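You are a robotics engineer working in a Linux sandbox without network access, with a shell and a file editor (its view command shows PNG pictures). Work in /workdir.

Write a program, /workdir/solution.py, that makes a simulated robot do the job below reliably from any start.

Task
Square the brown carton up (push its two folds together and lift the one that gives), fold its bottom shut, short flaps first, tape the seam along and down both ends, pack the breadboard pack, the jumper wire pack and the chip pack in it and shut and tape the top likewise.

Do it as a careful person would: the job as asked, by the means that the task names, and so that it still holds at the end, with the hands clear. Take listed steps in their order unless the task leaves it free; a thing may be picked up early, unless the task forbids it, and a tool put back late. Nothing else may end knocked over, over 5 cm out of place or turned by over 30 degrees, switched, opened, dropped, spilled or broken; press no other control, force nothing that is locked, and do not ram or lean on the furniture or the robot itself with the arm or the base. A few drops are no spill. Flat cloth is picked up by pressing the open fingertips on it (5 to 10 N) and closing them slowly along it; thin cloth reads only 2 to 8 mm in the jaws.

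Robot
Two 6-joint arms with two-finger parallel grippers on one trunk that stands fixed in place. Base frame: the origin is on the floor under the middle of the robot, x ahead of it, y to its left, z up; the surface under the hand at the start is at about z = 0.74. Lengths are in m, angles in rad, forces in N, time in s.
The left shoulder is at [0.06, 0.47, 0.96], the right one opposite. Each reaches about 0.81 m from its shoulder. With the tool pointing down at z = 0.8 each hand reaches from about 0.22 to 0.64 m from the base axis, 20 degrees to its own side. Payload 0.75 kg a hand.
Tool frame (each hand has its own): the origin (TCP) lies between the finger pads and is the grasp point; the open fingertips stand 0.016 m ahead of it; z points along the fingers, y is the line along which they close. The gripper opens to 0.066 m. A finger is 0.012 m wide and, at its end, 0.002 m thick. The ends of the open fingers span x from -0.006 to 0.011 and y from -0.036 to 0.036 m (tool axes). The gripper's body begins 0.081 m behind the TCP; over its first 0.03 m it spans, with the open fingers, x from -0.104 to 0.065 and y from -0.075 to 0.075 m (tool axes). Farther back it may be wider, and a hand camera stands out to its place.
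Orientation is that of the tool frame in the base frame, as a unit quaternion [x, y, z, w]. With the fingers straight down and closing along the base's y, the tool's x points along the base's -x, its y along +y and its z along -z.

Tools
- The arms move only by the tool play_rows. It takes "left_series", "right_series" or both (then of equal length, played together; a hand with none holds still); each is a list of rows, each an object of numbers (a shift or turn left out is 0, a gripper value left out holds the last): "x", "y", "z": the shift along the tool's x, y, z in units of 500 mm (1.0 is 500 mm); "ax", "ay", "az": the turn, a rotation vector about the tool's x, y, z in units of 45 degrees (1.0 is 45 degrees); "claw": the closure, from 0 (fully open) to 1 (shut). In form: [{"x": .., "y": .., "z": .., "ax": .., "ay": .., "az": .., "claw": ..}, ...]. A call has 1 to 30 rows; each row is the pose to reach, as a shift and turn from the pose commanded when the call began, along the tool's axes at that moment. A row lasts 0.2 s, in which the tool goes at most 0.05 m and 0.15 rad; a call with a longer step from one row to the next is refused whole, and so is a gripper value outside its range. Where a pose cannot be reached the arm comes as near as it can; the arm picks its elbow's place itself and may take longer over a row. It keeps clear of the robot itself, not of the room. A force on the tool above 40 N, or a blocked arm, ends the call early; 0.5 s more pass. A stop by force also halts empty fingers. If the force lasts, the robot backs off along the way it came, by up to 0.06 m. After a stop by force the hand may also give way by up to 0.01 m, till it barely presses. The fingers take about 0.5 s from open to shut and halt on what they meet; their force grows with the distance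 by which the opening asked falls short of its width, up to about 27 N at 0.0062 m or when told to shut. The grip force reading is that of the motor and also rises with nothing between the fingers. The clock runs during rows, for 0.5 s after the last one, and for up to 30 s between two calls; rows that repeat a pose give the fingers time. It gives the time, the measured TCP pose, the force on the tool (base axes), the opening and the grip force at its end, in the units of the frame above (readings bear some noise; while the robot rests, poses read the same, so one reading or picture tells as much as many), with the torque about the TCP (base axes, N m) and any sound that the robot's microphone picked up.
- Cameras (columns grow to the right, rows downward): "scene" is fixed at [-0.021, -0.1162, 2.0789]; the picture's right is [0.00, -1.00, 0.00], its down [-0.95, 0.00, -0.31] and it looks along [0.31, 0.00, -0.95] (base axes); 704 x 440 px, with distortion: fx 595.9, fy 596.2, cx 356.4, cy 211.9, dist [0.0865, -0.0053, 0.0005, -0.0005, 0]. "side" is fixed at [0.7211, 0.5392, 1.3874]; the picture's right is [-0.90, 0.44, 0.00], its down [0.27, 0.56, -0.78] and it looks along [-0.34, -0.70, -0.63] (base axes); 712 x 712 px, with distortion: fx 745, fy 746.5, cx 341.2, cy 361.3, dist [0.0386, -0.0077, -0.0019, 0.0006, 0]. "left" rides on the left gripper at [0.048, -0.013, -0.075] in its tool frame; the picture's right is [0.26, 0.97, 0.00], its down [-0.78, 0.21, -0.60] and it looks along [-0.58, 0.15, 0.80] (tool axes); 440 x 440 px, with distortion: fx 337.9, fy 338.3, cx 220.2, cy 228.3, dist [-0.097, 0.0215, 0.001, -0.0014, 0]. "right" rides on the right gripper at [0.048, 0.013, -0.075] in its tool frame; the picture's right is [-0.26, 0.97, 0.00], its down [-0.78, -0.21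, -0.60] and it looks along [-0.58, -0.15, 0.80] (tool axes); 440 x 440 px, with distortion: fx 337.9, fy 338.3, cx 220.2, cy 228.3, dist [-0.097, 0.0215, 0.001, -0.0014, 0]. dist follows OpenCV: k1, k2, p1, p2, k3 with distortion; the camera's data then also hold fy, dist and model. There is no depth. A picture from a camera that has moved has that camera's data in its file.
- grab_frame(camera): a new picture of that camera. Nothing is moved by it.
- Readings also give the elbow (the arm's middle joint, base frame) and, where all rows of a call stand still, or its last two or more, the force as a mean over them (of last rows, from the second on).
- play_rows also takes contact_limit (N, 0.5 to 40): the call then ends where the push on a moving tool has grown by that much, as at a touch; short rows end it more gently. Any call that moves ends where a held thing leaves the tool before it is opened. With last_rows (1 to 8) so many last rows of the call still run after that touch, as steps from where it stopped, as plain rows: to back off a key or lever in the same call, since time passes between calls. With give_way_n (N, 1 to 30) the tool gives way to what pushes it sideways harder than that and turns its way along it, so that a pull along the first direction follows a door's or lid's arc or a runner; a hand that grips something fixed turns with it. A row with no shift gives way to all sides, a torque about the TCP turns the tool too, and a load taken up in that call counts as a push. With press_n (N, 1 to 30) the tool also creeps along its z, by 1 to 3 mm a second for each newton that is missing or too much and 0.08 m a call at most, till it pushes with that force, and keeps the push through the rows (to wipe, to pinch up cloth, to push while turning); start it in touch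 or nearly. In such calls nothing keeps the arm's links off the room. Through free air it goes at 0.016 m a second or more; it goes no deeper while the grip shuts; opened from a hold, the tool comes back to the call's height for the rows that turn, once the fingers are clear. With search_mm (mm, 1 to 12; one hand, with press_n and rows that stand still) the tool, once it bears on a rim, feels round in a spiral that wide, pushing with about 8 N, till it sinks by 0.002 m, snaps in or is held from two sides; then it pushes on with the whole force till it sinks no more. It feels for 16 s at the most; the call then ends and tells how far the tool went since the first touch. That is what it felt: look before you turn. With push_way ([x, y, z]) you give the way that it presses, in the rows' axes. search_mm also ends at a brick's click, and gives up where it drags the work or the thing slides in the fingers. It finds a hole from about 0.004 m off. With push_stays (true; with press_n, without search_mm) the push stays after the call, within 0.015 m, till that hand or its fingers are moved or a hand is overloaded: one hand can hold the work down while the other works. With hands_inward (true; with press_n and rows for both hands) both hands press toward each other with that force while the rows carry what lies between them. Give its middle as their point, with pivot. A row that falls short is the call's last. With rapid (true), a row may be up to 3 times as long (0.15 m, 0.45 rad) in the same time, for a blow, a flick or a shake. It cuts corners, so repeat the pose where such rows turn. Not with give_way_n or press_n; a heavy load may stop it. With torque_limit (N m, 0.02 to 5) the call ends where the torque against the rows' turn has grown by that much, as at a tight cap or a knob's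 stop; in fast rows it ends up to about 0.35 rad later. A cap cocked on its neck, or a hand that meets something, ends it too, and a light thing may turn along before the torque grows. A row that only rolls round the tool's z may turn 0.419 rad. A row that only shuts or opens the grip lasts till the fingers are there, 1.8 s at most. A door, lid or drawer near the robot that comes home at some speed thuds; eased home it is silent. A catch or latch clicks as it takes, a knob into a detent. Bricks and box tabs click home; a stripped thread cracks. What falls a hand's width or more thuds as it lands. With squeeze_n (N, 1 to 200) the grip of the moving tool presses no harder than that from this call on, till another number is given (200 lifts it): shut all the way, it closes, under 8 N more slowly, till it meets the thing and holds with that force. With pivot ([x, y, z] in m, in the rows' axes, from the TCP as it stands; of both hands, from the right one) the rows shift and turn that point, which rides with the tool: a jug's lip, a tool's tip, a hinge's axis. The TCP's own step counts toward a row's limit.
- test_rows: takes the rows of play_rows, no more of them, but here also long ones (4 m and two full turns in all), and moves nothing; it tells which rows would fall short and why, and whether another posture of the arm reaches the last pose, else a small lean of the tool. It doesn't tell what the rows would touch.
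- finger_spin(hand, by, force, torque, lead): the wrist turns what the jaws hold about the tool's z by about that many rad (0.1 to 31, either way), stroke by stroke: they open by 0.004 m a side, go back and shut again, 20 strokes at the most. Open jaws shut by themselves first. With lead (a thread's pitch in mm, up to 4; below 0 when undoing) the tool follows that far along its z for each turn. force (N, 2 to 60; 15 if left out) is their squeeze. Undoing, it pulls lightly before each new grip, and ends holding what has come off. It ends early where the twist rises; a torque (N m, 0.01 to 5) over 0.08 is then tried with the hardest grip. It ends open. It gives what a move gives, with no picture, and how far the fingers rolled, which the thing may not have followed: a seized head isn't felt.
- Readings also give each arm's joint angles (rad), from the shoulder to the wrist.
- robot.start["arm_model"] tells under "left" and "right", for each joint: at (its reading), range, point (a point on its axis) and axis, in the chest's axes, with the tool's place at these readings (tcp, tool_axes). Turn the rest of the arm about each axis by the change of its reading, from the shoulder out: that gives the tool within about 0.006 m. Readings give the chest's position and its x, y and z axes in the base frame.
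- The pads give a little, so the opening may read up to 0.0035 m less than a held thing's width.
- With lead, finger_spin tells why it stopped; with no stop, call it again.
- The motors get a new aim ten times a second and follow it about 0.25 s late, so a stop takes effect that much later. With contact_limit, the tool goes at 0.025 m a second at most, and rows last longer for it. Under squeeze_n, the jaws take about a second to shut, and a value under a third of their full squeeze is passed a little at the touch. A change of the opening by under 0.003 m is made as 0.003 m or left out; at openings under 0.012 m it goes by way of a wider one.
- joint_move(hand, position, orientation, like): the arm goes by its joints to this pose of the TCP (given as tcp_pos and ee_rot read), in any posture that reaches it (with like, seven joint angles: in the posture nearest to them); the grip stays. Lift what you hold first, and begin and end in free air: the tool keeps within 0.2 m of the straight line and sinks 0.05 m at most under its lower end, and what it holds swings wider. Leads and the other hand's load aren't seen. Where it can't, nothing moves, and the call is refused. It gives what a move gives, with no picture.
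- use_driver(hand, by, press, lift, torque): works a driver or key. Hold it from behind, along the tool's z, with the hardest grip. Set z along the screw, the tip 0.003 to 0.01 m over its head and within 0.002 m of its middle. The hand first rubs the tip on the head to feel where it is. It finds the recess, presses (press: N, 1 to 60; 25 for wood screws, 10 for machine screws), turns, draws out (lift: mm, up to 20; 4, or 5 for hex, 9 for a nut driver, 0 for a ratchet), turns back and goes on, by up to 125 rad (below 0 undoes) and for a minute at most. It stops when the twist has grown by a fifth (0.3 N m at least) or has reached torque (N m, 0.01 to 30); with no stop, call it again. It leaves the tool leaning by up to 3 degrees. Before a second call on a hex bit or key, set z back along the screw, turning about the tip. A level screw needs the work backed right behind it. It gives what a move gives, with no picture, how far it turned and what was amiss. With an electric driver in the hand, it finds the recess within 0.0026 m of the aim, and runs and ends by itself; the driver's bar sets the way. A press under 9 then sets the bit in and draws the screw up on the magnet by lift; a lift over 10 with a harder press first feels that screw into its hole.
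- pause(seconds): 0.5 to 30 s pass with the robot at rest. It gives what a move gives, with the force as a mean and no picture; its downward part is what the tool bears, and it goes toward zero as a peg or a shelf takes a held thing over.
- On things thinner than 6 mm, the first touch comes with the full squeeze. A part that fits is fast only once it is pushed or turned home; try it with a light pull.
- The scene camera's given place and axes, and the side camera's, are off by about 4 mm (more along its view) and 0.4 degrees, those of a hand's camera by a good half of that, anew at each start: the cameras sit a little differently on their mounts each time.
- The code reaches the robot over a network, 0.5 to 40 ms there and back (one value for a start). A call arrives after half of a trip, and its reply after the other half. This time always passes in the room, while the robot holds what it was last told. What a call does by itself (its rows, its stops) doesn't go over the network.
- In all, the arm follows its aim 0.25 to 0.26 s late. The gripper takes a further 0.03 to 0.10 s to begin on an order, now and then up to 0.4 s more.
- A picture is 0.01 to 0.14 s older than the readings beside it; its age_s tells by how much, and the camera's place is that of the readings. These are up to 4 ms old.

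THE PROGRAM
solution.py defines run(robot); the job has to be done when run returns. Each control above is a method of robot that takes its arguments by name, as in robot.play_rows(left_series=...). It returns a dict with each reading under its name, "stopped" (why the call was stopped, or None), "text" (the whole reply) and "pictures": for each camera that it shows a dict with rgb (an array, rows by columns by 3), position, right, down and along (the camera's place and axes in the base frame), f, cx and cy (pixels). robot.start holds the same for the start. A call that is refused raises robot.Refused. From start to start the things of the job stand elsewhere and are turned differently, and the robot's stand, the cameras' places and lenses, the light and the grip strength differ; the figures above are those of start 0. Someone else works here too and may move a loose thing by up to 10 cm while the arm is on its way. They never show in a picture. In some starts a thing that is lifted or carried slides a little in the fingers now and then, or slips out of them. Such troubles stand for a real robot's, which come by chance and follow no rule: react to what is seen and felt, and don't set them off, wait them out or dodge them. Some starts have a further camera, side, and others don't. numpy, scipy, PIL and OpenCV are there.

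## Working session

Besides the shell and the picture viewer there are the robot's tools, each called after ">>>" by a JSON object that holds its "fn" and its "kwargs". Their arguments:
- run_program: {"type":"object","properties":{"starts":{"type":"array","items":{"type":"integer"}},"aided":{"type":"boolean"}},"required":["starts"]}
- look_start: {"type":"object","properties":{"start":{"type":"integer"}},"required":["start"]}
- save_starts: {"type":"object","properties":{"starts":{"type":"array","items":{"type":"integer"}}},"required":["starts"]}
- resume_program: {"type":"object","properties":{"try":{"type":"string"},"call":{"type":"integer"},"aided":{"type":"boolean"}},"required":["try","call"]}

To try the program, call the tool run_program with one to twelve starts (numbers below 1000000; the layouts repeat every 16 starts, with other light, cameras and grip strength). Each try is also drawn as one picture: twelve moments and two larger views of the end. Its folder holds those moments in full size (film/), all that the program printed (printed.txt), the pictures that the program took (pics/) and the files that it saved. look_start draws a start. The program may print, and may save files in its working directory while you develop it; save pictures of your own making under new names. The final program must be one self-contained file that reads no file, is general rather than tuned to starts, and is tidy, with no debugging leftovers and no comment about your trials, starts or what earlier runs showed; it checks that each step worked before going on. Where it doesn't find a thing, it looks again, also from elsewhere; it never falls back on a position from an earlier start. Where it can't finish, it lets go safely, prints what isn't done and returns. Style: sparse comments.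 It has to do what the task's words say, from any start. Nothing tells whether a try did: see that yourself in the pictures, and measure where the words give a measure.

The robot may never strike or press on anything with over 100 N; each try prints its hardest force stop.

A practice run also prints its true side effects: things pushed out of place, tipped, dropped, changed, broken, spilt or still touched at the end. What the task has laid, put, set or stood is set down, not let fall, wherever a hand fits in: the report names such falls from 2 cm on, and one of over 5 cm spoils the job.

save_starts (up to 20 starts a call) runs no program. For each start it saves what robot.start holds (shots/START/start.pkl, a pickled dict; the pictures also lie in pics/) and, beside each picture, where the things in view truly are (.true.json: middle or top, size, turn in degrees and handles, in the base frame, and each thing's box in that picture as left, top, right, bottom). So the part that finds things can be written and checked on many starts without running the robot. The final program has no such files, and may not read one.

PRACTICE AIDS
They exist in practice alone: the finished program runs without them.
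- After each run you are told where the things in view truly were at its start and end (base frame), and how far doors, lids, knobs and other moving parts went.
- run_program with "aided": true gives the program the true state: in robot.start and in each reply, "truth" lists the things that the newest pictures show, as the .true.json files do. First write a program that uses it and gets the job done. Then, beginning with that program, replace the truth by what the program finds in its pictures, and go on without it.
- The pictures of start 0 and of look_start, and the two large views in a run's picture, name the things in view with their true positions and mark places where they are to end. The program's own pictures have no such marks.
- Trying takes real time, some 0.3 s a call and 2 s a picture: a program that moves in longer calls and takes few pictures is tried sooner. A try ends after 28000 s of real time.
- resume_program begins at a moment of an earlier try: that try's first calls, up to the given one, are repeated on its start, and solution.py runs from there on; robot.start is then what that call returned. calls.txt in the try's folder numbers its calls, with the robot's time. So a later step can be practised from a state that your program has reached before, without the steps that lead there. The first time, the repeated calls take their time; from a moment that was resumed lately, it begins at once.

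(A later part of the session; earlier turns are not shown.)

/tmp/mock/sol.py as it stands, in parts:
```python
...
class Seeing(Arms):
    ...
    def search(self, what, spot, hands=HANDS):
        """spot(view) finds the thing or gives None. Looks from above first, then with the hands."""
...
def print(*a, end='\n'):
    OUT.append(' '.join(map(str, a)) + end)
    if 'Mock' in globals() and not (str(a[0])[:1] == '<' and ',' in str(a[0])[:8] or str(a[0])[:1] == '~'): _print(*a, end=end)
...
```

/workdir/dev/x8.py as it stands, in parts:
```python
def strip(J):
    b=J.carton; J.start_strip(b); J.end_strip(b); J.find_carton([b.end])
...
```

>>> {"fn": "run_program", "kwargs": {"starts": [37,38,39,40,41,42], "aided": true}}

```text
start 37: the program ran to its end; ended at 1432 s after 925 calls; force stops 0; side effects: none; picture: runs/085_start37/film.png
truly, at the start (base frame, m): brown carton middle [0.49, -0.1, 0.742], turned -86.0 degrees; breadboard pack middle [0.521, 0.138, 0.75], turned -119.0 degrees; brown carton inside top [0.445, -0.103, 0.813], turned -86.0 degrees; jumper wire pack middle [0.341, 0.159, 0.753], turned 166.0 degrees; chip pack middle [0.329, 0.044, 0.752], turned -71.0 degrees; brown carton left bottom flap middle [0.405, -0.076, 0.748], turned to 0.0 degrees (shut 90.0, open 0.0); brown carton front bottom flap middle [0.404, -0.106, 0.742], turned to 0.0 degrees (shut 90.0, open 0.0); brown carton back bottom flap middle [0.414, -0.246, 0.751], turned to 0.0 degrees (shut 90.0, open 0.0); brown carton left wall middle [0.487, -0.069, 0.748], turned to 2.0 degrees (shut 90.0, open 0.0); brown carton back wall middle [0.5, -0.239, 0.751], turned to 178.0 degrees (shut 90.0, open 0.0); brown carton left top flap middle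 [0.57, -0.063, 0.748], turned to 0.0 degrees (shut 90.0, open 0.0); brown carton front top flap middle [0.576, -0.093, 0.742], turned to 0.0 degrees (shut 90.0, open 0.0); brown carton back top flap middle [0.586, -0.233, 0.751], turned to 0.0 degrees (shut 90.0, open 0.0); red tape gun middle [0.494, -0.435, 0.769], turned 28.0 degrees; red meter lead middle [0.57, 0.408, 0.806]; black meter lead middle [0.577, 0.406, 0.806]
truly, at the end (base frame, m): brown carton middle [0.39, -0.088, 0.792], turned -53.0 degrees; breadboard pack middle [0.353, -0.12, 0.754], turned -142.0 degrees; brown carton inside top [0.332, -0.131, 0.748], turned -53.0 degrees; jumper wire pack middle [0.344, -0.124, 0.777], turned -143.0 degrees; chip pack middle [0.335, -0.133, 0.802], turned 39.0 degrees; brown carton right top flap middle [0.373, -0.187, 0.839], turned to 90.0 degrees (shut 90.0, open 0.0); brown carton back top flap middle [0.307, -0.157, 0.843], turned to 89.7 degrees (shut 90.0, open 0.0); brown carton back wall middle [0.278, -0.178, 0.792], turned to 92.2 degrees (shut 90.0, open 0.0); brown carton right wall middle [0.395, -0.214, 0.792], turned to 87.8 degrees (shut 90.0, open 0.0); red tape gun middle [0.498, -0.435, 0.769], turned 29.0 degrees; brown carton left top flap middle [0.295, -0.079, 0.839], turned to 90.0 degrees (shut 90.0, open 0.0); brown carton left wall middle [0.273, -0.052, 0.792], turned to 87.8 degrees (shut 90.0, open 0.0); brown carton front top flap middle [0.361, -0.109, 0.843], turned to 90.3 degrees (shut 90.0, open 0.0); red meter lead middle [0.57, 0.408, 0.806]; brown carton back bottom flap middle [0.307, -0.157, 0.742], turned to 90.0 degrees (shut 90.0, open 0.0); black meter lead middle [0.577, 0.406, 0.806]
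truly, parts that move: brown carton left bottom flap turns from 90 (shut) to 0 (open) degrees: 0 at the start, 0 to 136.1 on the way, 89.7 at the end; brown carton front bottom flap turns from 90 (shut) to 0 (open) degrees: 0 at the start, -0.7 to 90.4 on the way, 90 at the end; brown carton back bottom flap turns from 90 (shut) to 0 (open) degrees: 0 at the start, -0.2 to 90.3 on the way, 90 at the end; brown carton left wall turns from 90 (shut) to 0 (open) degrees: 2 at the start, 2 to 135 on the way, 87.8 at the end; brown carton back wall turns from 90 (shut) to 0 (open) degrees: 178 at the start, 45 to 178 on the way, 92.2 at the end; brown carton left top flap turns from 90 (shut) to 0 (open) degrees: 0 at the start, 0 to 130.1 on the way, 90 at the end; brown carton front top flap turns from 90 (shut) to 0 (open) degrees: 0 at the start, -3.4 to 90.4 on the way, 90.3 at the end; brown carton back top flap turns from 90 (shut) to 0 (open) degrees: 0 at the start, -0.7 to 90.4 on the way, 89.7 at the end
NOTE@650 right hand out of reach, approached as far as the arm can: row 11 (row 11: the arm can't take that pose from this posture; short by 0.007 m 
!!@650 a move was stopped: out of reach [('seal', 1785), ('end_strip', 1666), ('bend_over', 395)]
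snapNOTE@657 right hand out of reach, approached as far as the arm can: row 5 (row 5: joint 4 at its end (1 is at the shoulder); short by 0.025 m and 
!!@657 a move was stopped: out of reach [('retreat', 1911), ('retreat', 1708), ('swing', 389)]

start 38: the program ran to its end; ended at 1671 s after 1097 calls; force stops 0; side effects: none; picture: runs/085_start38/film.png
truly, at the start (base frame, m): brown carton middle [0.311, -0.117, 0.742], turned -91.0 degrees; breadboard pack middle [0.513, 0.094, 0.75], turned -108.0 degrees; brown carton inside top [0.267, -0.116, 0.813], turned -91.0 degrees; jumper wire pack middle [0.334, 0.111, 0.753], turned 100.0 degrees; chip pack middle [0.224, 0.051, 0.752], turned 103.0 degrees; brown carton back top flap middle [0.395, -0.259, 0.751], turned to 0.0 degrees (shut 90.0, open 0.0); brown carton back wall middle [0.308, -0.257, 0.751], turned to 178.0 degrees (shut 90.0, open 0.0); brown carton front top flap middle [0.398, -0.119, 0.742], turned to 0.0 degrees (shut 90.0, open 0.0); brown carton left top flap middle [0.394, -0.089, 0.748], turned to 0.0 degrees (shut 90.0, open 0.0); brown carton left wall middle [0.312, -0.087, 0.748], turned to 2.0 degrees (shut 90.0, open 0.0); brown carton back bottom flap middle [0.222, -0.255, 0.751], turned to 0.0 degrees (shut 90.0, open 0.0); brown carton front bottom flap middle [0.225, -0.115, 0.742], turned to 0.0 degrees (shut 90.0, open 0.0); brown carton left bottom flap middle [0.23, -0.085, 0.748], turned to 0.0 degrees (shut 90.0, open 0.0); red tape gun middle [0.502, -0.425, 0.769], turned 23.0 degrees; red meter lead middle [0.57, 0.408, 0.806]; black meter lead middle [0.577, 0.406, 0.806]
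truly, at the end (base frame, m): brown carton middle [0.387, -0.078, 0.792], turned -52.0 degrees; breadboard pack middle [0.346, -0.114, 0.755], turned 37.0 degrees; brown carton inside top [0.331, -0.122, 0.748], turned -52.0 degrees; jumper wire pack middle [0.34, -0.115, 0.778], turned -144.0 degrees; chip pack middle [0.336, -0.116, 0.803], turned -143.0 degrees; brown carton right top flap middle [0.372, -0.177, 0.839], turned to 90.0 degrees (shut 90.0, open 0.0); brown carton back top flap middle [0.305, -0.148, 0.843], turned to 89.8 degrees (shut 90.0, open 0.0); brown carton back wall middle [0.277, -0.17, 0.792], turned to 92.2 degrees (shut 90.0, open 0.0); brown carton right wall middle [0.395, -0.205, 0.792], turned to 87.8 degrees (shut 90.0, open 0.0); brown carton left top flap middle [0.293, -0.071, 0.839], turned to 90.0 degrees (shut 90.0, open 0.0); brown carton left wall middle [0.27, -0.044, 0.792], turned to 87.8 degrees (shut 90.0, open 0.0); red tape gun middle [0.51, -0.425, 0.769], turned 22.0 degrees; brown carton front top flap middle [0.359, -0.1, 0.843], turned to 90.3 degrees (shut 90.0, open 0.0); red meter lead middle [0.57, 0.408, 0.806]; black meter lead middle [0.577, 0.406, 0.806]; brown carton back bottom flap middle [0.305, -0.148, 0.742], turned to 90.0 degrees (shut 90.0, open 0.0)
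truly, parts that move: brown carton back top flap turns from 90 (shut) to 0 (open) degrees: 0 at the start, -1.2 to 90.4 on the way, 89.8 at the end; brown carton back wall turns from 90 (shut) to 0 (open) degrees: 178 at the start, 45 to 178 on the way, 92.2 at the end; brown carton front top flap turns from 90 (shut) to 0 (open) degrees: 0 at the start, 0 to 90.3 on the way, 90.3 at the end; brown carton left top flap turns from 90 (shut) to 0 (open) degrees: 0 at the start, 0 to 116.5 on the way, 90 at the end; brown carton left wall turns from 90 (shut) to 0 (open) degrees: 2 at the start, 2 to 135 on the way, 87.8 at the end; brown carton back bottom flap turns from 90 (shut) to 0 (open) degrees: 0 at the start, -0.3 to 90.3 on the way, 90 at the end; brown carton front bottom flap turns from 90 (shut) to 0 (open) degrees: 0 at the start, -0.5 to 90.3 on the way, 90 at the end; brown carton left bottom flap turns from 90 (shut) to 0 (open) degrees: 0 at the start, 0 to 127.1 on the way, 89.7 at the end
!!@320 a move was stopped: stopped in row 1 (right hand): the held thing left [('seal', 1785), ('end_strip', 1683), ('return_gun', 1518)]
!!@362 a move was stopped: stopped in row 19 (right hand): the held thing lef [('start_strip', 1656), ('swing', 389)]
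!!@873 a move was stopped: stopped in row 6 (left hand): the arm was blocked; [('seal', 1778), ('fold_long', 1397), ('crease_near', 1378)]
!!@902 the flap is not in the fingers [('seal', 1778), ('fold_long', 1397), ('crease_near', 1376), ('pinch_flap', 1354)]

start 39: the program ran to its end; ended at 1104 s after 698 calls; force stops 0; side effects: none; picture: runs/085_start39/film.png
truly, at the start (base frame, m): brown carton middle [0.362, -0.149, 0.742], turned -113.0 degrees; breadboard pack middle [0.525, -0.008, 0.75], turned -11.0 degrees; brown carton inside top [0.321, -0.132, 0.813], turned -113.0 degrees; jumper wire pack middle [0.411, 0.019, 0.753], turned -162.0 degrees; chip pack middle [0.388, 0.096, 0.752], turned 8.0 degrees; brown carton back top flap middle [0.386, -0.312, 0.751], turned to 0.0 degrees (shut 90.0, open 0.0); brown carton back wall middle [0.307, -0.278, 0.751], turned to 178.0 degrees (shut 90.0, open 0.0); brown carton front top flap middle [0.441, -0.184, 0.742], turned to 0.0 degrees (shut 90.0, open 0.0); brown carton left top flap middle [0.45, -0.154, 0.748], turned to 0.0 degrees (shut 90.0, open 0.0); brown carton left wall middle [0.374, -0.122, 0.748], turned to 2.0 degrees (shut 90.0, open 0.0); brown carton back bottom flap middle [0.227, -0.243, 0.751], turned to 0.0 degrees (shut 90.0, open 0.0); brown carton front bottom flap middle [0.283, -0.115, 0.742], turned to 0.0 degrees (shut 90.0, open 0.0); brown carton left bottom flap middle [0.298, -0.089, 0.748], turned to 0.0 degrees (shut 90.0, open 0.0); red tape gun middle [0.499, -0.485, 0.769], turned 15.0 degrees; red meter lead middle [0.57, 0.358, 0.806]; black meter lead middle [0.576, 0.356, 0.806]
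truly, at the end (base frame, m): brown carton middle [0.277, -0.175, 0.861], turned -55.0 degrees; breadboard pack middle [0.373, 0.561, 0.81], turned 0.0 degrees; brown carton inside top [0.336, -0.134, 0.906], turned -55.0 degrees; jumper wire pack middle [0.373, 0.477, 0.813], turned 180.0 degrees; chip pack middle [0.374, 0.39, 0.812], turned 0.0 degrees; brown carton right bottom flap middle [0.377, -0.19, 0.908], turned to 90.0 degrees (shut 90.0, open 0.0); brown carton front bottom flap middle [0.307, -0.155, 0.913], turned to 89.0 degrees (shut 90.0, open 0.0); brown carton right wall middle [0.397, -0.22, 0.861], turned to 87.3 degrees (shut 90.0, open 0.0); brown carton left wall middle [0.279, -0.053, 0.861], turned to 87.3 degrees (shut 90.0, open 0.0); brown carton back bottom flap middle [0.369, -0.118, 0.912], turned to 90.3 degrees (shut 90.0, open 0.0); brown carton left bottom flap middle [0.298, -0.083, 0.908], turned to 90.0 degrees (shut 90.0, open 0.0); brown carton right top flap middle [0.397, -0.22, 0.779], turned to 0.1 degrees (shut 90.0, open 0.0); brown carton front top flap middle [0.278, -0.175, 0.775], turned to 0.4 degrees (shut 90.0, open 0.0); red tape gun middle [0.501, -0.485, 0.769], turned 15.0 degrees; red meter lead middle [0.57, 0.358, 0.806]; black meter lead middle [0.576, 0.356, 0.806]
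truly, parts that move: brown carton back top flap turns from 90 (shut) to 0 (open) degrees: 0 at the start, -1.5 to 3.9 on the way, 1.2 at the end; brown carton back wall turns from 90 (shut) to 0 (open) degrees: 178 at the start, 45 to 178 on the way, 92.7 at the end; brown carton front top flap turns from 90 (shut) to 0 (open) degrees: 0 at the start, -0.9 to 6.7 on the way, 0.4 at the end; brown carton left top flap turns from 90 (shut) to 0 (open) degrees: 0 at the start, 0 to 0 on the way, 0 at the end; brown carton left wall turns from 90 (shut) to 0 (open) degrees: 2 at the start, 2 to 135 on the way, 87.3 at the end; brown carton back bottom flap turns from 90 (shut) to 0 (open) degrees: 0 at the start, -0.7 to 90.3 on the way, 90.3 at the end; brown carton front bottom flap turns from 90 (shut) to 0 (open) degrees: 0 at the start, -0.6 to 90.3 on the way, 89 at the end; brown carton left bottom flap turns from 90 (shut) to 0 (open) degrees: 0 at the start, 0 to 136.8 on the way, 90 at the end
EXC Trouble('the tape does not cover the seam and both ends') [('<lambda>', 1921), ('close', 1791), ('until', 1734)] call 698

start 40: the program ran to its end; ended at 2263 s after 1759 calls; force stops 0; side effects: none; picture: runs/085_start40/film.png
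truly, at the start (base frame, m): brown carton middle [0.365, -0.11, 0.742], turned -90.0 degrees; breadboard pack middle [0.532, 0.141, 0.75], turned 54.0 degrees; brown carton inside top [0.32, -0.11, 0.813], turned -90.0 degrees; jumper wire pack middle [0.375, 0.053, 0.753], turned -130.0 degrees; chip pack middle [0.423, 0.187, 0.752], turned 165.0 degrees; brown carton left wall middle [0.365, -0.08, 0.748], turned to 2.0 degrees (shut 90.0, open 0.0); brown carton left bottom flap middle [0.283, -0.08, 0.748], turned to 0.0 degrees (shut 90.0, open 0.0); brown carton front bottom flap middle [0.279, -0.11, 0.742], turned to 0.0 degrees (shut 90.0, open 0.0); brown carton left top flap middle [0.447, -0.08, 0.748], turned to 0.0 degrees (shut 90.0, open 0.0); brown carton back bottom flap middle [0.279, -0.25, 0.751], turned to 0.0 degrees (shut 90.0, open 0.0); brown carton front top flap middle [0.451, -0.11, 0.742], turned to 0.0 degrees (shut 90.0, open 0.0); brown carton back wall middle [0.365, -0.25, 0.751], turned to 178.0 degrees (shut 90.0, open 0.0); brown carton back top flap middle [0.451, -0.25, 0.751], turned to 0.0 degrees (shut 90.0, open 0.0); red meter lead middle [0.57, 0.408, 0.806]; black meter lead middle [0.577, 0.406, 0.806]
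truly, at the end (base frame, m): brown carton middle [0.286, -0.174, 0.861], turned -49.0 degrees; breadboard pack middle [0.377, 0.563, 0.81], turned 0.0 degrees; brown carton inside top [0.34, -0.127, 0.906], turned -49.0 degrees; jumper wire pack middle [0.376, 0.476, 0.813], turned 180.0 degrees; chip pack middle [0.377, 0.391, 0.812], turned -179.0 degrees; brown carton front bottom flap middle [0.313, -0.151, 0.915], turned to 86.1 degrees (shut 90.0, open 0.0); brown carton right bottom flap middle [0.387, -0.178, 0.908], turned to 89.9 degrees (shut 90.0, open 0.0); brown carton right wall middle [0.409, -0.206, 0.861], turned to 87.3 degrees (shut 90.0, open 0.0); red tape gun middle [0.413, -0.267, 0.769], turned -144.0 degrees; brown carton left wall middle [0.275, -0.052, 0.861], turned to 87.3 degrees (shut 90.0, open 0.0); brown carton left bottom flap middle [0.297, -0.08, 0.908], turned to 89.9 degrees (shut 90.0, open 0.0); brown carton back bottom flap middle [0.371, -0.108, 0.912], turned to 90.3 degrees (shut 90.0, open 0.0); brown carton front top flap middle [0.286, -0.174, 0.775], turned to 0.5 degrees (shut 90.0, open 0.0); brown carton right top flap middle [0.409, -0.206, 0.779], turned to 0.9 degrees (shut 90.0, open 0.0); brown carton left top flap middle [0.275, -0.052, 0.779], turned to 0.0 degrees (shut 90.0, open 0.0); brown carton back wall middle [0.398, -0.084, 0.861], turned to 92.7 degrees (shut 90.0, open 0.0)
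truly, parts that move: brown carton left wall turns from 90 (shut) to 0 (open) degrees: 2 at the start, 2 to 135 on the way, 87.3 at the end; brown carton left bottom flap turns from 90 (shut) to 0 (open) degrees: 0 at the start, 0 to 133.8 on the way, 89.9 at the end; brown carton front bottom flap turns from 90 (shut) to 0 (open) degrees: 0 at the start, -1.1 to 90.3 on the way, 86.1 at the end; brown carton left top flap turns from 90 (shut) to 0 (open) degrees: 0 at the start, 0 to 0 on the way, 0 at the end; brown carton back bottom flap turns from 90 (shut) to 0 (open) degrees: 0 at the start, -0.7 to 90.3 on the way, 90.3 at the end; brown carton front top flap turns from 90 (shut) to 0 (open) degrees: 0 at the start, -2.2 to 6.8 on the way, 0.5 at the end; brown carton back wall turns from 90 (shut) to 0 (open) degrees: 178 at the start, 45 to 178 on the way, 92.7 at the end; brown carton back top flap turns from 90 (shut) to 0 (open) degrees: 0 at the start, -1.1 to 3.9 on the way, 1.2 at the end
!!@371 a move was stopped: stopped in row 6 (right hand): the held thing left [('start_strip', 1658), ('roll', 1611)]
!!@412 a move was stopped: stopped in row 18 (right hand): the held thing lef [('start_strip', 1656), ('swing', 389)]
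!!@484 a move was stopped: stopped in row 23 (right hand): the held thing lef [('start_strip', 1656), ('swing', 389)]
!!@536 a move was stopped: stopped in row 4 (right hand): the held thing left [('start_strip', 1655), ('take_gun', 1493), ('lay_out_gun', 1485), ('tur
!!@671 a move was stopped: stopped in row 14 (right hand): the held thing lef [('seal', 1785), ('end_strip', 1665), ('roll', 1611)]
!!@858 a move was stopped: stopped in row 22 (right hand): the held thing lef [('start_strip', 1655), ('take_gun', 1493), ('lay_out_gun', 1485), ('tur
!!@1068 the tape gun does not lie as it should [('start_strip', 1655), ('take_gun', 1493), ('lay_out_gun', 1490)]
!!@1275 the tape gun does not lie as it should [('start_strip', 1655), ('take_gun', 1493), ('lay_out_gun', 1490)]

start 41: the program ran to its end; ended at 996 s after 631 calls; force stops 0; side effects: none; picture: runs/085_start41/film.png
truly, at the start (base frame, m): brown carton middle [0.391, -0.126, 0.742], turned -111.0 degrees; breadboard pack middle [0.5, 0.091, 0.75], turned 93.0 degrees; brown carton inside top [0.349, -0.11, 0.813], turned -111.0 degrees; jumper wire pack middle [0.336, 0.135, 0.753], turned 163.0 degrees; chip pack middle [0.281, 0.057, 0.752], turned 18.0 degrees; brown carton back wall middle [0.341, -0.257, 0.751], turned to 178.0 degrees (shut 90.0, open 0.0); brown carton left wall middle [0.401, -0.098, 0.748], turned to 2.0 degrees (shut 90.0, open 0.0); brown carton back top flap middle [0.422, -0.287, 0.751], turned to 0.0 degrees (shut 90.0, open 0.0); brown carton front top flap middle [0.472, -0.156, 0.742], turned to 0.0 degrees (shut 90.0, open 0.0); brown carton left top flap middle [0.479, -0.127, 0.748], turned to 0.0 degrees (shut 90.0, open 0.0); brown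 carton back bottom flap middle [0.261, -0.226, 0.751], turned to 0.0 degrees (shut 90.0, open 0.0); brown carton front bottom flap middle [0.31, -0.095, 0.742], turned to 0.0 degrees (shut 90.0, open 0.0); brown carton left bottom flap middle [0.324, -0.069, 0.748], turned to 0.0 degrees (shut 90.0, open 0.0); carton leaflet middle [0.669, -0.104, 0.873], turned -86.0 degrees; red tape gun middle [0.434, -0.502, 0.769], turned 10.0 degrees; red meter lead middle [0.57, 0.408, 0.806]
truly, at the end (base frame, m): brown carton middle [0.282, -0.177, 0.861], turned -55.0 degrees; breadboard pack middle [0.376, 0.562, 0.81], turned -179.0 degrees; brown carton inside top [0.341, -0.136, 0.906], turned -55.0 degrees; jumper wire pack middle [0.374, 0.477, 0.813], turned -180.0 degrees; chip pack middle [0.377, 0.39, 0.812], turned 0.0 degrees; brown carton right bottom flap middle [0.382, -0.192, 0.908], turned to 90.0 degrees (shut 90.0, open 0.0); brown carton front bottom flap middle [0.311, -0.157, 0.913], turned to 89.3 degrees (shut 90.0, open 0.0); brown carton right wall middle [0.401, -0.223, 0.861], turned to 87.2 degrees (shut 90.0, open 0.0); red tape gun middle [0.435, -0.505, 0.769], turned 10.0 degrees; brown carton left wall middle [0.285, -0.055, 0.861], turned to 87.2 degrees (shut 90.0, open 0.0); brown carton back bottom flap middle [0.374, -0.121, 0.912], turned to 90.3 degrees (shut 90.0, open 0.0); brown carton left bottom flap middle [0.304, -0.085, 0.908], turned to 90.0 degrees (shut 90.0, open 0.0); brown carton right top flap middle [0.399, -0.22, 0.779], turned to 4.5 degrees (shut 90.0, open 0.0); brown carton front top flap middle [0.283, -0.176, 0.775], turned to 1.5 degrees (shut 90.0, open 0.0); brown carton left top flap middle [0.285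, -0.055, 0.779], turned to 0.0 degrees (shut 90.0, open 0.0); brown carton back wall middle [0.404, -0.101, 0.861], turned to 92.8 degrees (shut 90.0, open 0.0)
truly, parts that move: brown carton back wall turns from 90 (shut) to 0 (open) degrees: 178 at the start, 45 to 178 on the way, 92.8 at the end; brown carton left wall turns from 90 (shut) to 0 (open) degrees: 2 at the start, 2 to 135 on the way, 87.2 at the end; brown carton back top flap turns from 90 (shut) to 0 (open) degrees: 0 at the start, -1 to 5 on the way, -0.7 at the end; brown carton front top flap turns from 90 (shut) to 0 (open) degrees: 0 at the start, -3.9 to 6.9 on the way, 1.5 at the end; brown carton left top flap turns from 90 (shut) to 0 (open) degrees: 0 at the start, 0 to 0 on the way, 0 at the end; brown carton back bottom flap turns from 90 (shut) to 0 (open) degrees: 0 at the start, -0.7 to 90.4 on the way, 90.3 at the end; brown carton front bottom flap turns from 90 (shut) to 0 (open) degrees: 0 at the start, -0.7 to 90.3 on the way, 89.3 at the end; brown carton left bottom flap turns from 90 (shut) to 0 (open) degrees: 0 at the start, 0 to 136.9 on the way, 90 at the end
!!@521 a move was stopped: stopped in row 4 (right hand): the held thing left [('seal', 1785), ('end_strip', 1666), ('bend_over', 395)]
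EXC Trouble('the tape does not cover the seam and both ends') [('<lambda>', 1921), ('close', 1791), ('until', 1734)] call 631

start 42: the program ran to its end; ended at 1551 s after 997 calls; force stops 0; side effects: none; picture: runs/085_start42/film.png
truly, at the start (base frame, m): brown carton middle [0.346, -0.127, 0.742], turned -67.0 degrees; breadboard pack middle [0.536, 0.042, 0.75], turned -59.0 degrees; brown carton inside top [0.305, -0.145, 0.813], turned -67.0 degrees; jumper wire pack middle [0.419, 0.071, 0.753], turned 63.0 degrees; chip pack middle [0.269, 0.081, 0.752], turned 109.0 degrees; brown carton left top flap middle [0.41, -0.067, 0.748], turned to 0.0 degrees (shut 90.0, open 0.0); brown carton left wall middle [0.334, -0.099, 0.748], turned to 2.0 degrees (shut 90.0, open 0.0); brown carton front top flap middle [0.426, -0.093, 0.742], turned to 0.0 degrees (shut 90.0, open 0.0); brown carton left bottom flap middle [0.259, -0.132, 0.748], turned to 0.0 degrees (shut 90.0, open 0.0); brown carton back bottom flap middle [0.323, -0.29, 0.751], turned to 0.0 degrees (shut 90.0, open 0.0); brown carton back wall middle [0.402, -0.256, 0.751], turned to 178.0 degrees (shut 90.0, open 0.0); brown carton front bottom flap middle [0.267, -0.161, 0.742], turned to 0.0 degrees (shut 90.0, open 0.0); brown carton back top flap middle [0.481, -0.221, 0.751], turned to 0.0 degrees (shut 90.0, open 0.0); red tape gun middle [0.468, -0.469, 0.769], turned 9.0 degrees; red meter lead middle [0.57, 0.408, 0.806]; black meter lead middle [0.577, 0.406, 0.806]
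truly, at the end (base frame, m): brown carton middle [0.397, -0.089, 0.792], turned -51.0 degrees; breadboard pack middle [0.358, -0.124, 0.755], turned 38.0 degrees; brown carton inside top [0.341, -0.134, 0.748], turned -51.0 degrees; jumper wire pack middle [0.345, -0.13, 0.778], turned 38.0 degrees; chip pack middle [0.339, -0.135, 0.803], turned -142.0 degrees; brown carton back top flap middle [0.317, -0.161, 0.844], turned to 88.9 degrees (shut 90.0, open 0.0); brown carton right top flap middle [0.384, -0.189, 0.839], turned to 90.0 degrees (shut 90.0, open 0.0); brown carton back wall middle [0.289, -0.183, 0.792], turned to 92.2 degrees (shut 90.0, open 0.0); red tape gun middle [0.473, -0.469, 0.769], turned 9.0 degrees; brown carton right wall middle [0.407, -0.216, 0.792], turned to 87.8 degrees (shut 90.0, open 0.0); brown carton left top flap middle [0.302, -0.084, 0.839], turned to 90.0 degrees (shut 90.0, open 0.0); brown carton front top flap middle [0.37, -0.112, 0.843], turned to 90.3 degrees (shut 90.0, open 0.0); brown carton left wall middle [0.279, -0.057, 0.792], turned to 87.8 degrees (shut 90.0, open 0.0); brown carton back bottom flap middle [0.317, -0.161, 0.742], turned to 90.0 degrees (shut 90.0, open 0.0); red meter lead middle [0.57, 0.408, 0.806]; black meter lead middle [0.577, 0.406, 0.806]
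truly, parts that move: brown carton left top flap turns from 90 (shut) to 0 (open) degrees: 0 at the start, 0 to 130.6 on the way, 90 at the end; brown carton left wall turns from 90 (shut) to 0 (open) degrees: 2 at the start, 2 to 135 on the way, 87.8 at the end; brown carton front top flap turns from 90 (shut) to 0 (open) degrees: 0 at the start, -6.4 to 90.3 on the way, 90.3 at the end; brown carton left bottom flap turns from 90 (shut) to 0 (open) degrees: 0 at the start, 0 to 133.7 on the way, 89.7 at the end; brown carton back bottom flap turns from 90 (shut) to 0 (open) degrees: 0 at the start, -0.6 to 90.3 on the way, 90 at the end; brown carton back wall turns from 90 (shut) to 0 (open) degrees: 178 at the start, 45 to 178 on the way, 92.2 at the end; brown carton front bottom flap turns from 90 (shut) to 0 (open) degrees: 0 at the start, -1.1 to 90.3 on the way, 90 at the end; brown carton back top flap turns from 90 (shut) to 0 (open) degrees: 0 at the start, -1.2 to 90.4 on the way, 88.9 at the end
EXC Trouble('the tape does not cover the seam and both ends') [('<lambda>', 1921), ('close', 1791), ('until', 1734)] call 997
```

```bash
cd /workdir; for s in 37 38 39 40 41 42; do echo "--- $s"; grep -h "T[#.]*[#][#][#.]* \|roller\|^== close" runs/085_start$s/dev.txt | sed 's/.* T\([#.]*\) .*\(<@[0-9]*>\).*/\1\2/' | tr '\n' ' '; echo; done; sed -n '/== close /,$p' runs/085_start39/dev.txt | grep "^[~a-z]*<[-0-9]" | sed -n 1,27p | cut -c1-100
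```

```text
--- 37
== close 215 roller 0,-0,-3 ########..##..<@326> roller 1,-0,1 ##############<@397> ##############<@422> == close2 585 roller -1,-0,1 roller 1,-0,1 ########..####<@772> roller -0,-0,-3 ########..####<@850> roller -1,-0,-0 ##############<@919> 
--- 38
== close 229 roller 2,-0,5 ########..##..<@340> roller 4,-0,3 ########..####<@502> roller 4,-0,2 ########..####<@581> roller 2,0,-1 ##############<@662> ##############<@687> == close2 852 roller -0,-0,-8 ########..####<@1022> roller 2,0,4 ##############<@1093> 
--- 39
== close 284 roller 2,-0,-3 ########..##..<@392> roller 3,0,1 ########..##..<@468> roller 2,0,-1 ########..##..<@544> roller 1,-0,-4 #############.<@622> roller 3,-0,-2 #############.<@698> 
--- 40
== close 225 roller 1,0,-9 ############..<@343> roller 0,-0,-16 roller 8,0,-3 ############..<@637> roller 5,0,-8 ############..<@690> ############..<@1733> ############..<@1759> 
--- 41
== close 218 roller 3,-0,-4 ########..##..<@330> roller 1,-0,-9 ########..###.<@412> roller 2,0,-3 ########..###.<@488> roller 1,0,-18 ########..###.<@540> roller -0,0,-8 ########..###.<@631> 
--- 42
== close 220 roller 1,-0,-6 ############..<@335> roller 2,-0,-5 ##############<@406> ##############<@431> == close2 586 roller 1,0,-6 ########..##.#<@699> roller 3,0,-4 ########..##.#<@773> roller 3,-0,-5 ############.#<@847> roller 2,0,-4 ############.#<@921> roller 2,-0,-6 ############.#<@997> 
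<-141,-47,-52@338> ro -1,-138,-34 sl 0,-0,-0 e 4,6,12 P 0,-0,4 w18 | 0,-2,-1 37
<-124,-47,-52@339> ro -3,-124,-46 sl 0,0,0 e 1,3,2 P -1,2,6 w18 | 0,-2,-1 37
~<-120,-46,-52@340> ro -4,-118,-44 sl 0,0,-0 e 0,4,1 P -2,7,6 w18 | 0,-2,-1 37
<-119,-34,-52@341> ro -4,-119,-34 sl -1,-0,0 e 1,3,1 P -1,4,7 w18 | 0,-2,-1 37
<-119,-20,-52@342> ro -5,-119,-19 sl -1,-0,0 e 1,3,1 P -0,3,7 w18 | 0,-2,-1 37
<-119,-6,-52@343> ro -5,-117,1 sl -0,-0,-1 e 0,4,4 P -1,4,5 w18 | 0,-2,-1 37
<-116,24,-28@344> ro -6,-116,24 sl -1,-0,-0 e -0,1,-2 P -3,3,4 w18 | 0,-2,-1 37
<-90,22,19@346> ro -5,-93,20 sl -0,0,-0 e -2,-3,-3 P -3,-1,4 w18 | 0,-2,-1 37
snap~<-90,12,18@347> ro -7,-84,11 sl -2,0,-1 e -1,3,-2 P 1,-1,-6 w18 | 1,-2,-1 37
~<-45,12,14@348> ro -4,-47,12 sl 1,-0,0 e 1,-1,-2 P 2,2,-2 w18 | 1,-2,-1 37
~~<30,12,12@354> ro -6,36,12 sl 1,-0,-0 e -1,6,-2 P 2,2,1 w18 | -1,-2,-1 37
~~<96,12,14@355> ro -8,108,5 sl -0,-0,0 e -6,13,-9 P 2,2,5 w18 | -1,-2,-1 37
<120,16,50@356> ro -4,120,19 sl 0,-0,-0 e 0,-2,3 P 2,3,5 w18 | -1,-2,-1 37
<126,0,82@357> ro -3,122,4 sl -1,-0,-0 e 1,-5,4 P 1,4,3 w18 | -1,-2,-1 37
<124,-9,82@358> ro -3,122,-6 sl -0,-0,-0 e -0,-4,4 P -2,-3,4 w18 | -1,-2,-1 37
~<120,-10,82@359> ro -2,115,-16 sl 0,-1,-1 e 2,-8,-5 P -4,-10,6 w18 | -1,-2,-1 37
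<119,-20,82@360> ro -2,115,-15 sl -0,-0,-1 e 3,-7,7 P 3,5,3 w18 | -1,-2,-1 37
<119,-32,82@361> ro -3,115,-29 sl -1,-0,-1 e -0,-7,5 P 1,-1,4 w18 | -1,-2,-1 37
<119,-46,82@362> ro -4,115,-42 sl 0,-0,-1 e 0,-7,6 P -2,-5,4 w18 | -1,-2,-1 37
<130,-38,66@363> ro -5,133,-46 sl -0,-0,-1 e -2,1,-7 P -2,-5,6 w18 | -1,-2,-1 37
<144,-20,54@364> ro -5,147,-24 sl -0,-1,-0 e 0,1,-5 P -3,-5,4 w18 | -1,-2,-1 37
<144,20,36@365> ro -2,149,19 sl -1,-0,-0 e 2,3,-2 P -3,-6,4 w18 | -1,-2,-1 37
snap<144,70,15@366> ro -3,149,74 sl -1,-0,-1 e 1,3,3 P -3,-3,2 w18 | -1,-2,-1 37
<-40,100,15@367> ro -7,-37,105 sl -0,-0,-1 e -1,2,4 P -3,-2,2 w18 | -1,-2,-1 37
<-141,-47,-52@414> ro -1,-136,-34 sl -0,-1,-1 e 4,6,12 P 0,-0,3 w18 | -2,-0,-1 37
<-124,-47,-52@415> ro -3,-122,-42 sl -0,-1,-1 e 1,3,2 P -3,3,6 w18 | -2,-0,-1 37
~<-120,-46,-52@416> ro -4,-118,-42 sl -0,-1,-0 e 1,5,3 P -1,7,5 w19 | -3,-0,-1 36
```

```bash
cd /workdir; cat > dev/strips.py <<'E'
import re,glob,sys
for d in sorted(sum((glob.glob(f'/workdir/runs/{int(a):03d}_*') for a in sys.argv[1:]),[])):
    out=[]; cur=None
    for l in open(d+'/dev.txt'):
        m=re.search(r'roller (\S+)',l)
        if m: cur=[m.group(1)]; out.append(cur); continue
        if cur is None: continue
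        m=re.match(r'([~a-z]*)<(-?\d+),(-?\d+),(-?\d+)@(\d+)>(?: ro (\S+) sl (\S+))? e (\S+) P (\S+) w(\S+)(?: \| (\S+))?',l)
        if m:
            k,u,z,lean=m.group(1),*map(int,m.group(2,3,4))
            if len(cur)==1: cur.append(f'@{m.group(5)} sl {m.group(7)}')
            if 'snap' in k and z<30: cur.append(f'snap{u},{z}')
            if u==30 and m.group(6): cur.append(f"v {int(m.group(6).split(',')[0])-int((m.group(11) or '0').split(',')[0])}")
            if u>100 and lean==82 and z<-40: cur.append(f'end {m.group(6)} sl {m.group(7)} w{m.group(10)} box {m.group(11)}')
        m=re.search(r' T([#.]{14}) ',l)
        if m: cur.append(m.group(1)); cur=None
        if l.startswith('!!') and cur: cur.append('!!'+l[2:60].strip()[-25:]); cur=None
    for c in out: print(d[-2:],*c)
E
python3 dev/strips.py 85
```

```text
37 0,-0,-3 @273 sl -1,0,-0 snap-90,12 v -1 end -9,116,-49 sl -0,-1,-1 w16 box -6,-2,-1 ########..##..
37 1,-0,1 @349 sl -0,-0,-1 v -4 end -12,119,-52 sl 1,-3,-1 w18 box -4,2,-1 ##############
37 -1,-0,1 @643 sl -0,-0,-0 !!each [('seal', 1785), ('e
37 1,-0,1 @718 sl -0,0,-0 snap-90,12 v -5 end -8,116,-50 sl -1,-1,-1 w16 box -3,-0,0 ########..####
37 -0,-0,-3 @796 sl -1,0,-1 snap-90,12 v -6 snap117,-46 end -7,117,-54 sl 0,-1,-2 w18 box -3,-0,0 ########..####
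37 -1,-0,-0 @871 sl 0,0,-0 v -5 end -13,117,-53 sl 0,-2,-1 w18 box -3,-0,0 ##############
38 2,-0,5 @284 sl -1,-1,-1 snap-90,12 v -3 end 3,114,-40 sl -0,-1,1 w18 box 4,-3,-1 !!in row 1 (right hand): th
38 4,-0,3 @448 sl -0,-0,-0 snap-90,12 v -3 end 2,117,-57 sl -0,-1,-0 w18 box 0,1,-1 ########..####
38 4,-0,2 @527 sl -1,-1,0 snap-90,12 v 1 end -4,118,-52 sl -0,-1,0 w18 box -2,1,-1 ########..####
38 2,0,-1 @606 sl 0,-0,-1 v -8 end -27,119,-54 sl 5,-13,-8 w38 box 4,1,-1 ##############
38 -0,-0,-8 @969 sl -0,2,0 snap-90,12 v -5 end -1,115,-49 sl -1,1,0 w18 box 2,-1,0 ########..####
38 2,0,4 @1045 sl 0,-1,-0 v -2 end -2,114,-50 sl -1,-2,1 w18 box 1,-3,0 ##############
39 2,-0,-3 @338 sl 0,-0,-0 snap-90,12 v -5 end -4,115,-42 sl 0,-0,-1 w18 box -1,-2,-1 ########..##..
39 3,0,1 @414 sl -0,-1,-1 snap-90,12 v -3 end -4,116,-41 sl -1,-2,-1 w18 box -3,-0,-1 ########..##..
39 2,0,-1 @490 sl 0,0,-1 snap-90,12 v -6 end -5,115,-50 sl -0,-1,-1 w18 box -1,-2,-1 ########..##..
39 1,-0,-4 @565 sl -0,0,-0 v -7 end -6,118,-49 sl -0,-1,-1 w18 box -1,1,-1 #############.
39 3,-0,-2 @644 sl -0,-0,-1 snap-90,12 v -4 end -5,116,-50 sl -0,-1,-1 w18 box -1,-1,-1 #############.
40 1,0,-9 @286 sl 1,1,-0 v -7 end -5,115,-48 sl -1,-0,-0 w18 box -3,-2,-1 ############..
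40 0,-0,-16 !!in row 6 (right hand): th
40 8,0,-3 @576 sl 0,-0,-1 snap30,12 v -24 end -31,119,-53 sl 4,-13,-7 w34 box 2,-1,-1 ############..
40 5,0,-8 @665 sl 1,1,-1 !!in row 14 (right hand): t
41 3,-0,-4 @276 sl 0,-0,-1 snap-90,12 v -7 end -8,116,-40 sl 1,-2,-2 w21 box -3,0,-1 ########..##..
41 1,-0,-9 @355 sl 0,0,-0 snap-90,12 v -6 end -17,118,-55 sl 2,-2,-4 w21 box -5,1,-1 ########..###.
41 2,0,-3 @434 sl -0,-1,-1 snap-90,12 v -8 end -11,118,-46 sl 0,-2,-2 w21 box -3,2,-1 ########..###.
41 1,0,-18 @513 sl -1,3,-1 !!in row 4 (right hand): th
41 -0,0,-8 @577 sl -1,0,-0 snap-90,12 v -9 end -11,119,-50 sl 1,-1,-2 w21 box -4,2,-1 ########..###.
42 1,-0,-6 @280 sl 0,0,0 v 1 end 0,114,-48 sl -0,-0,-0 w18 box -4,-3,-1 ############..
42 2,-0,-5 @357 sl 1,0,-0 snap-90,12 v -1 end -1,117,-48 sl 0,-0,-1 w18 box -2,0,-1 ##############
42 1,0,-6 @646 sl 1,1,0 snap-90,12 v -6 end -1,115,-47 sl -1,-0,-1 w18 box 1,-2,0 ########..##.#
42 3,0,-4 @720 sl 0,1,-1 snap-90,12 v -2 end -2,116,-47 sl -1,-0,-1 w18 box -1,-1,0 ########..##.#
42 3,-0,-5 @794 sl 1,1,0 v -3 end -1,114,-45 sl -1,-0,-0 w18 box 0,-2,0 ############.#
42 2,0,-4 @868 sl 1,1,0 snap-90,12 v -1 end 0,116,-47 sl -1,0,-1 w18 box -1,-1,0 ############.#
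42 2,-0,-6 @944 sl 0,1,-0 snap-90,12 v -2 end -3,116,-47 sl -0,-1,-1 w18 box 0,-1,0 ############.#
```

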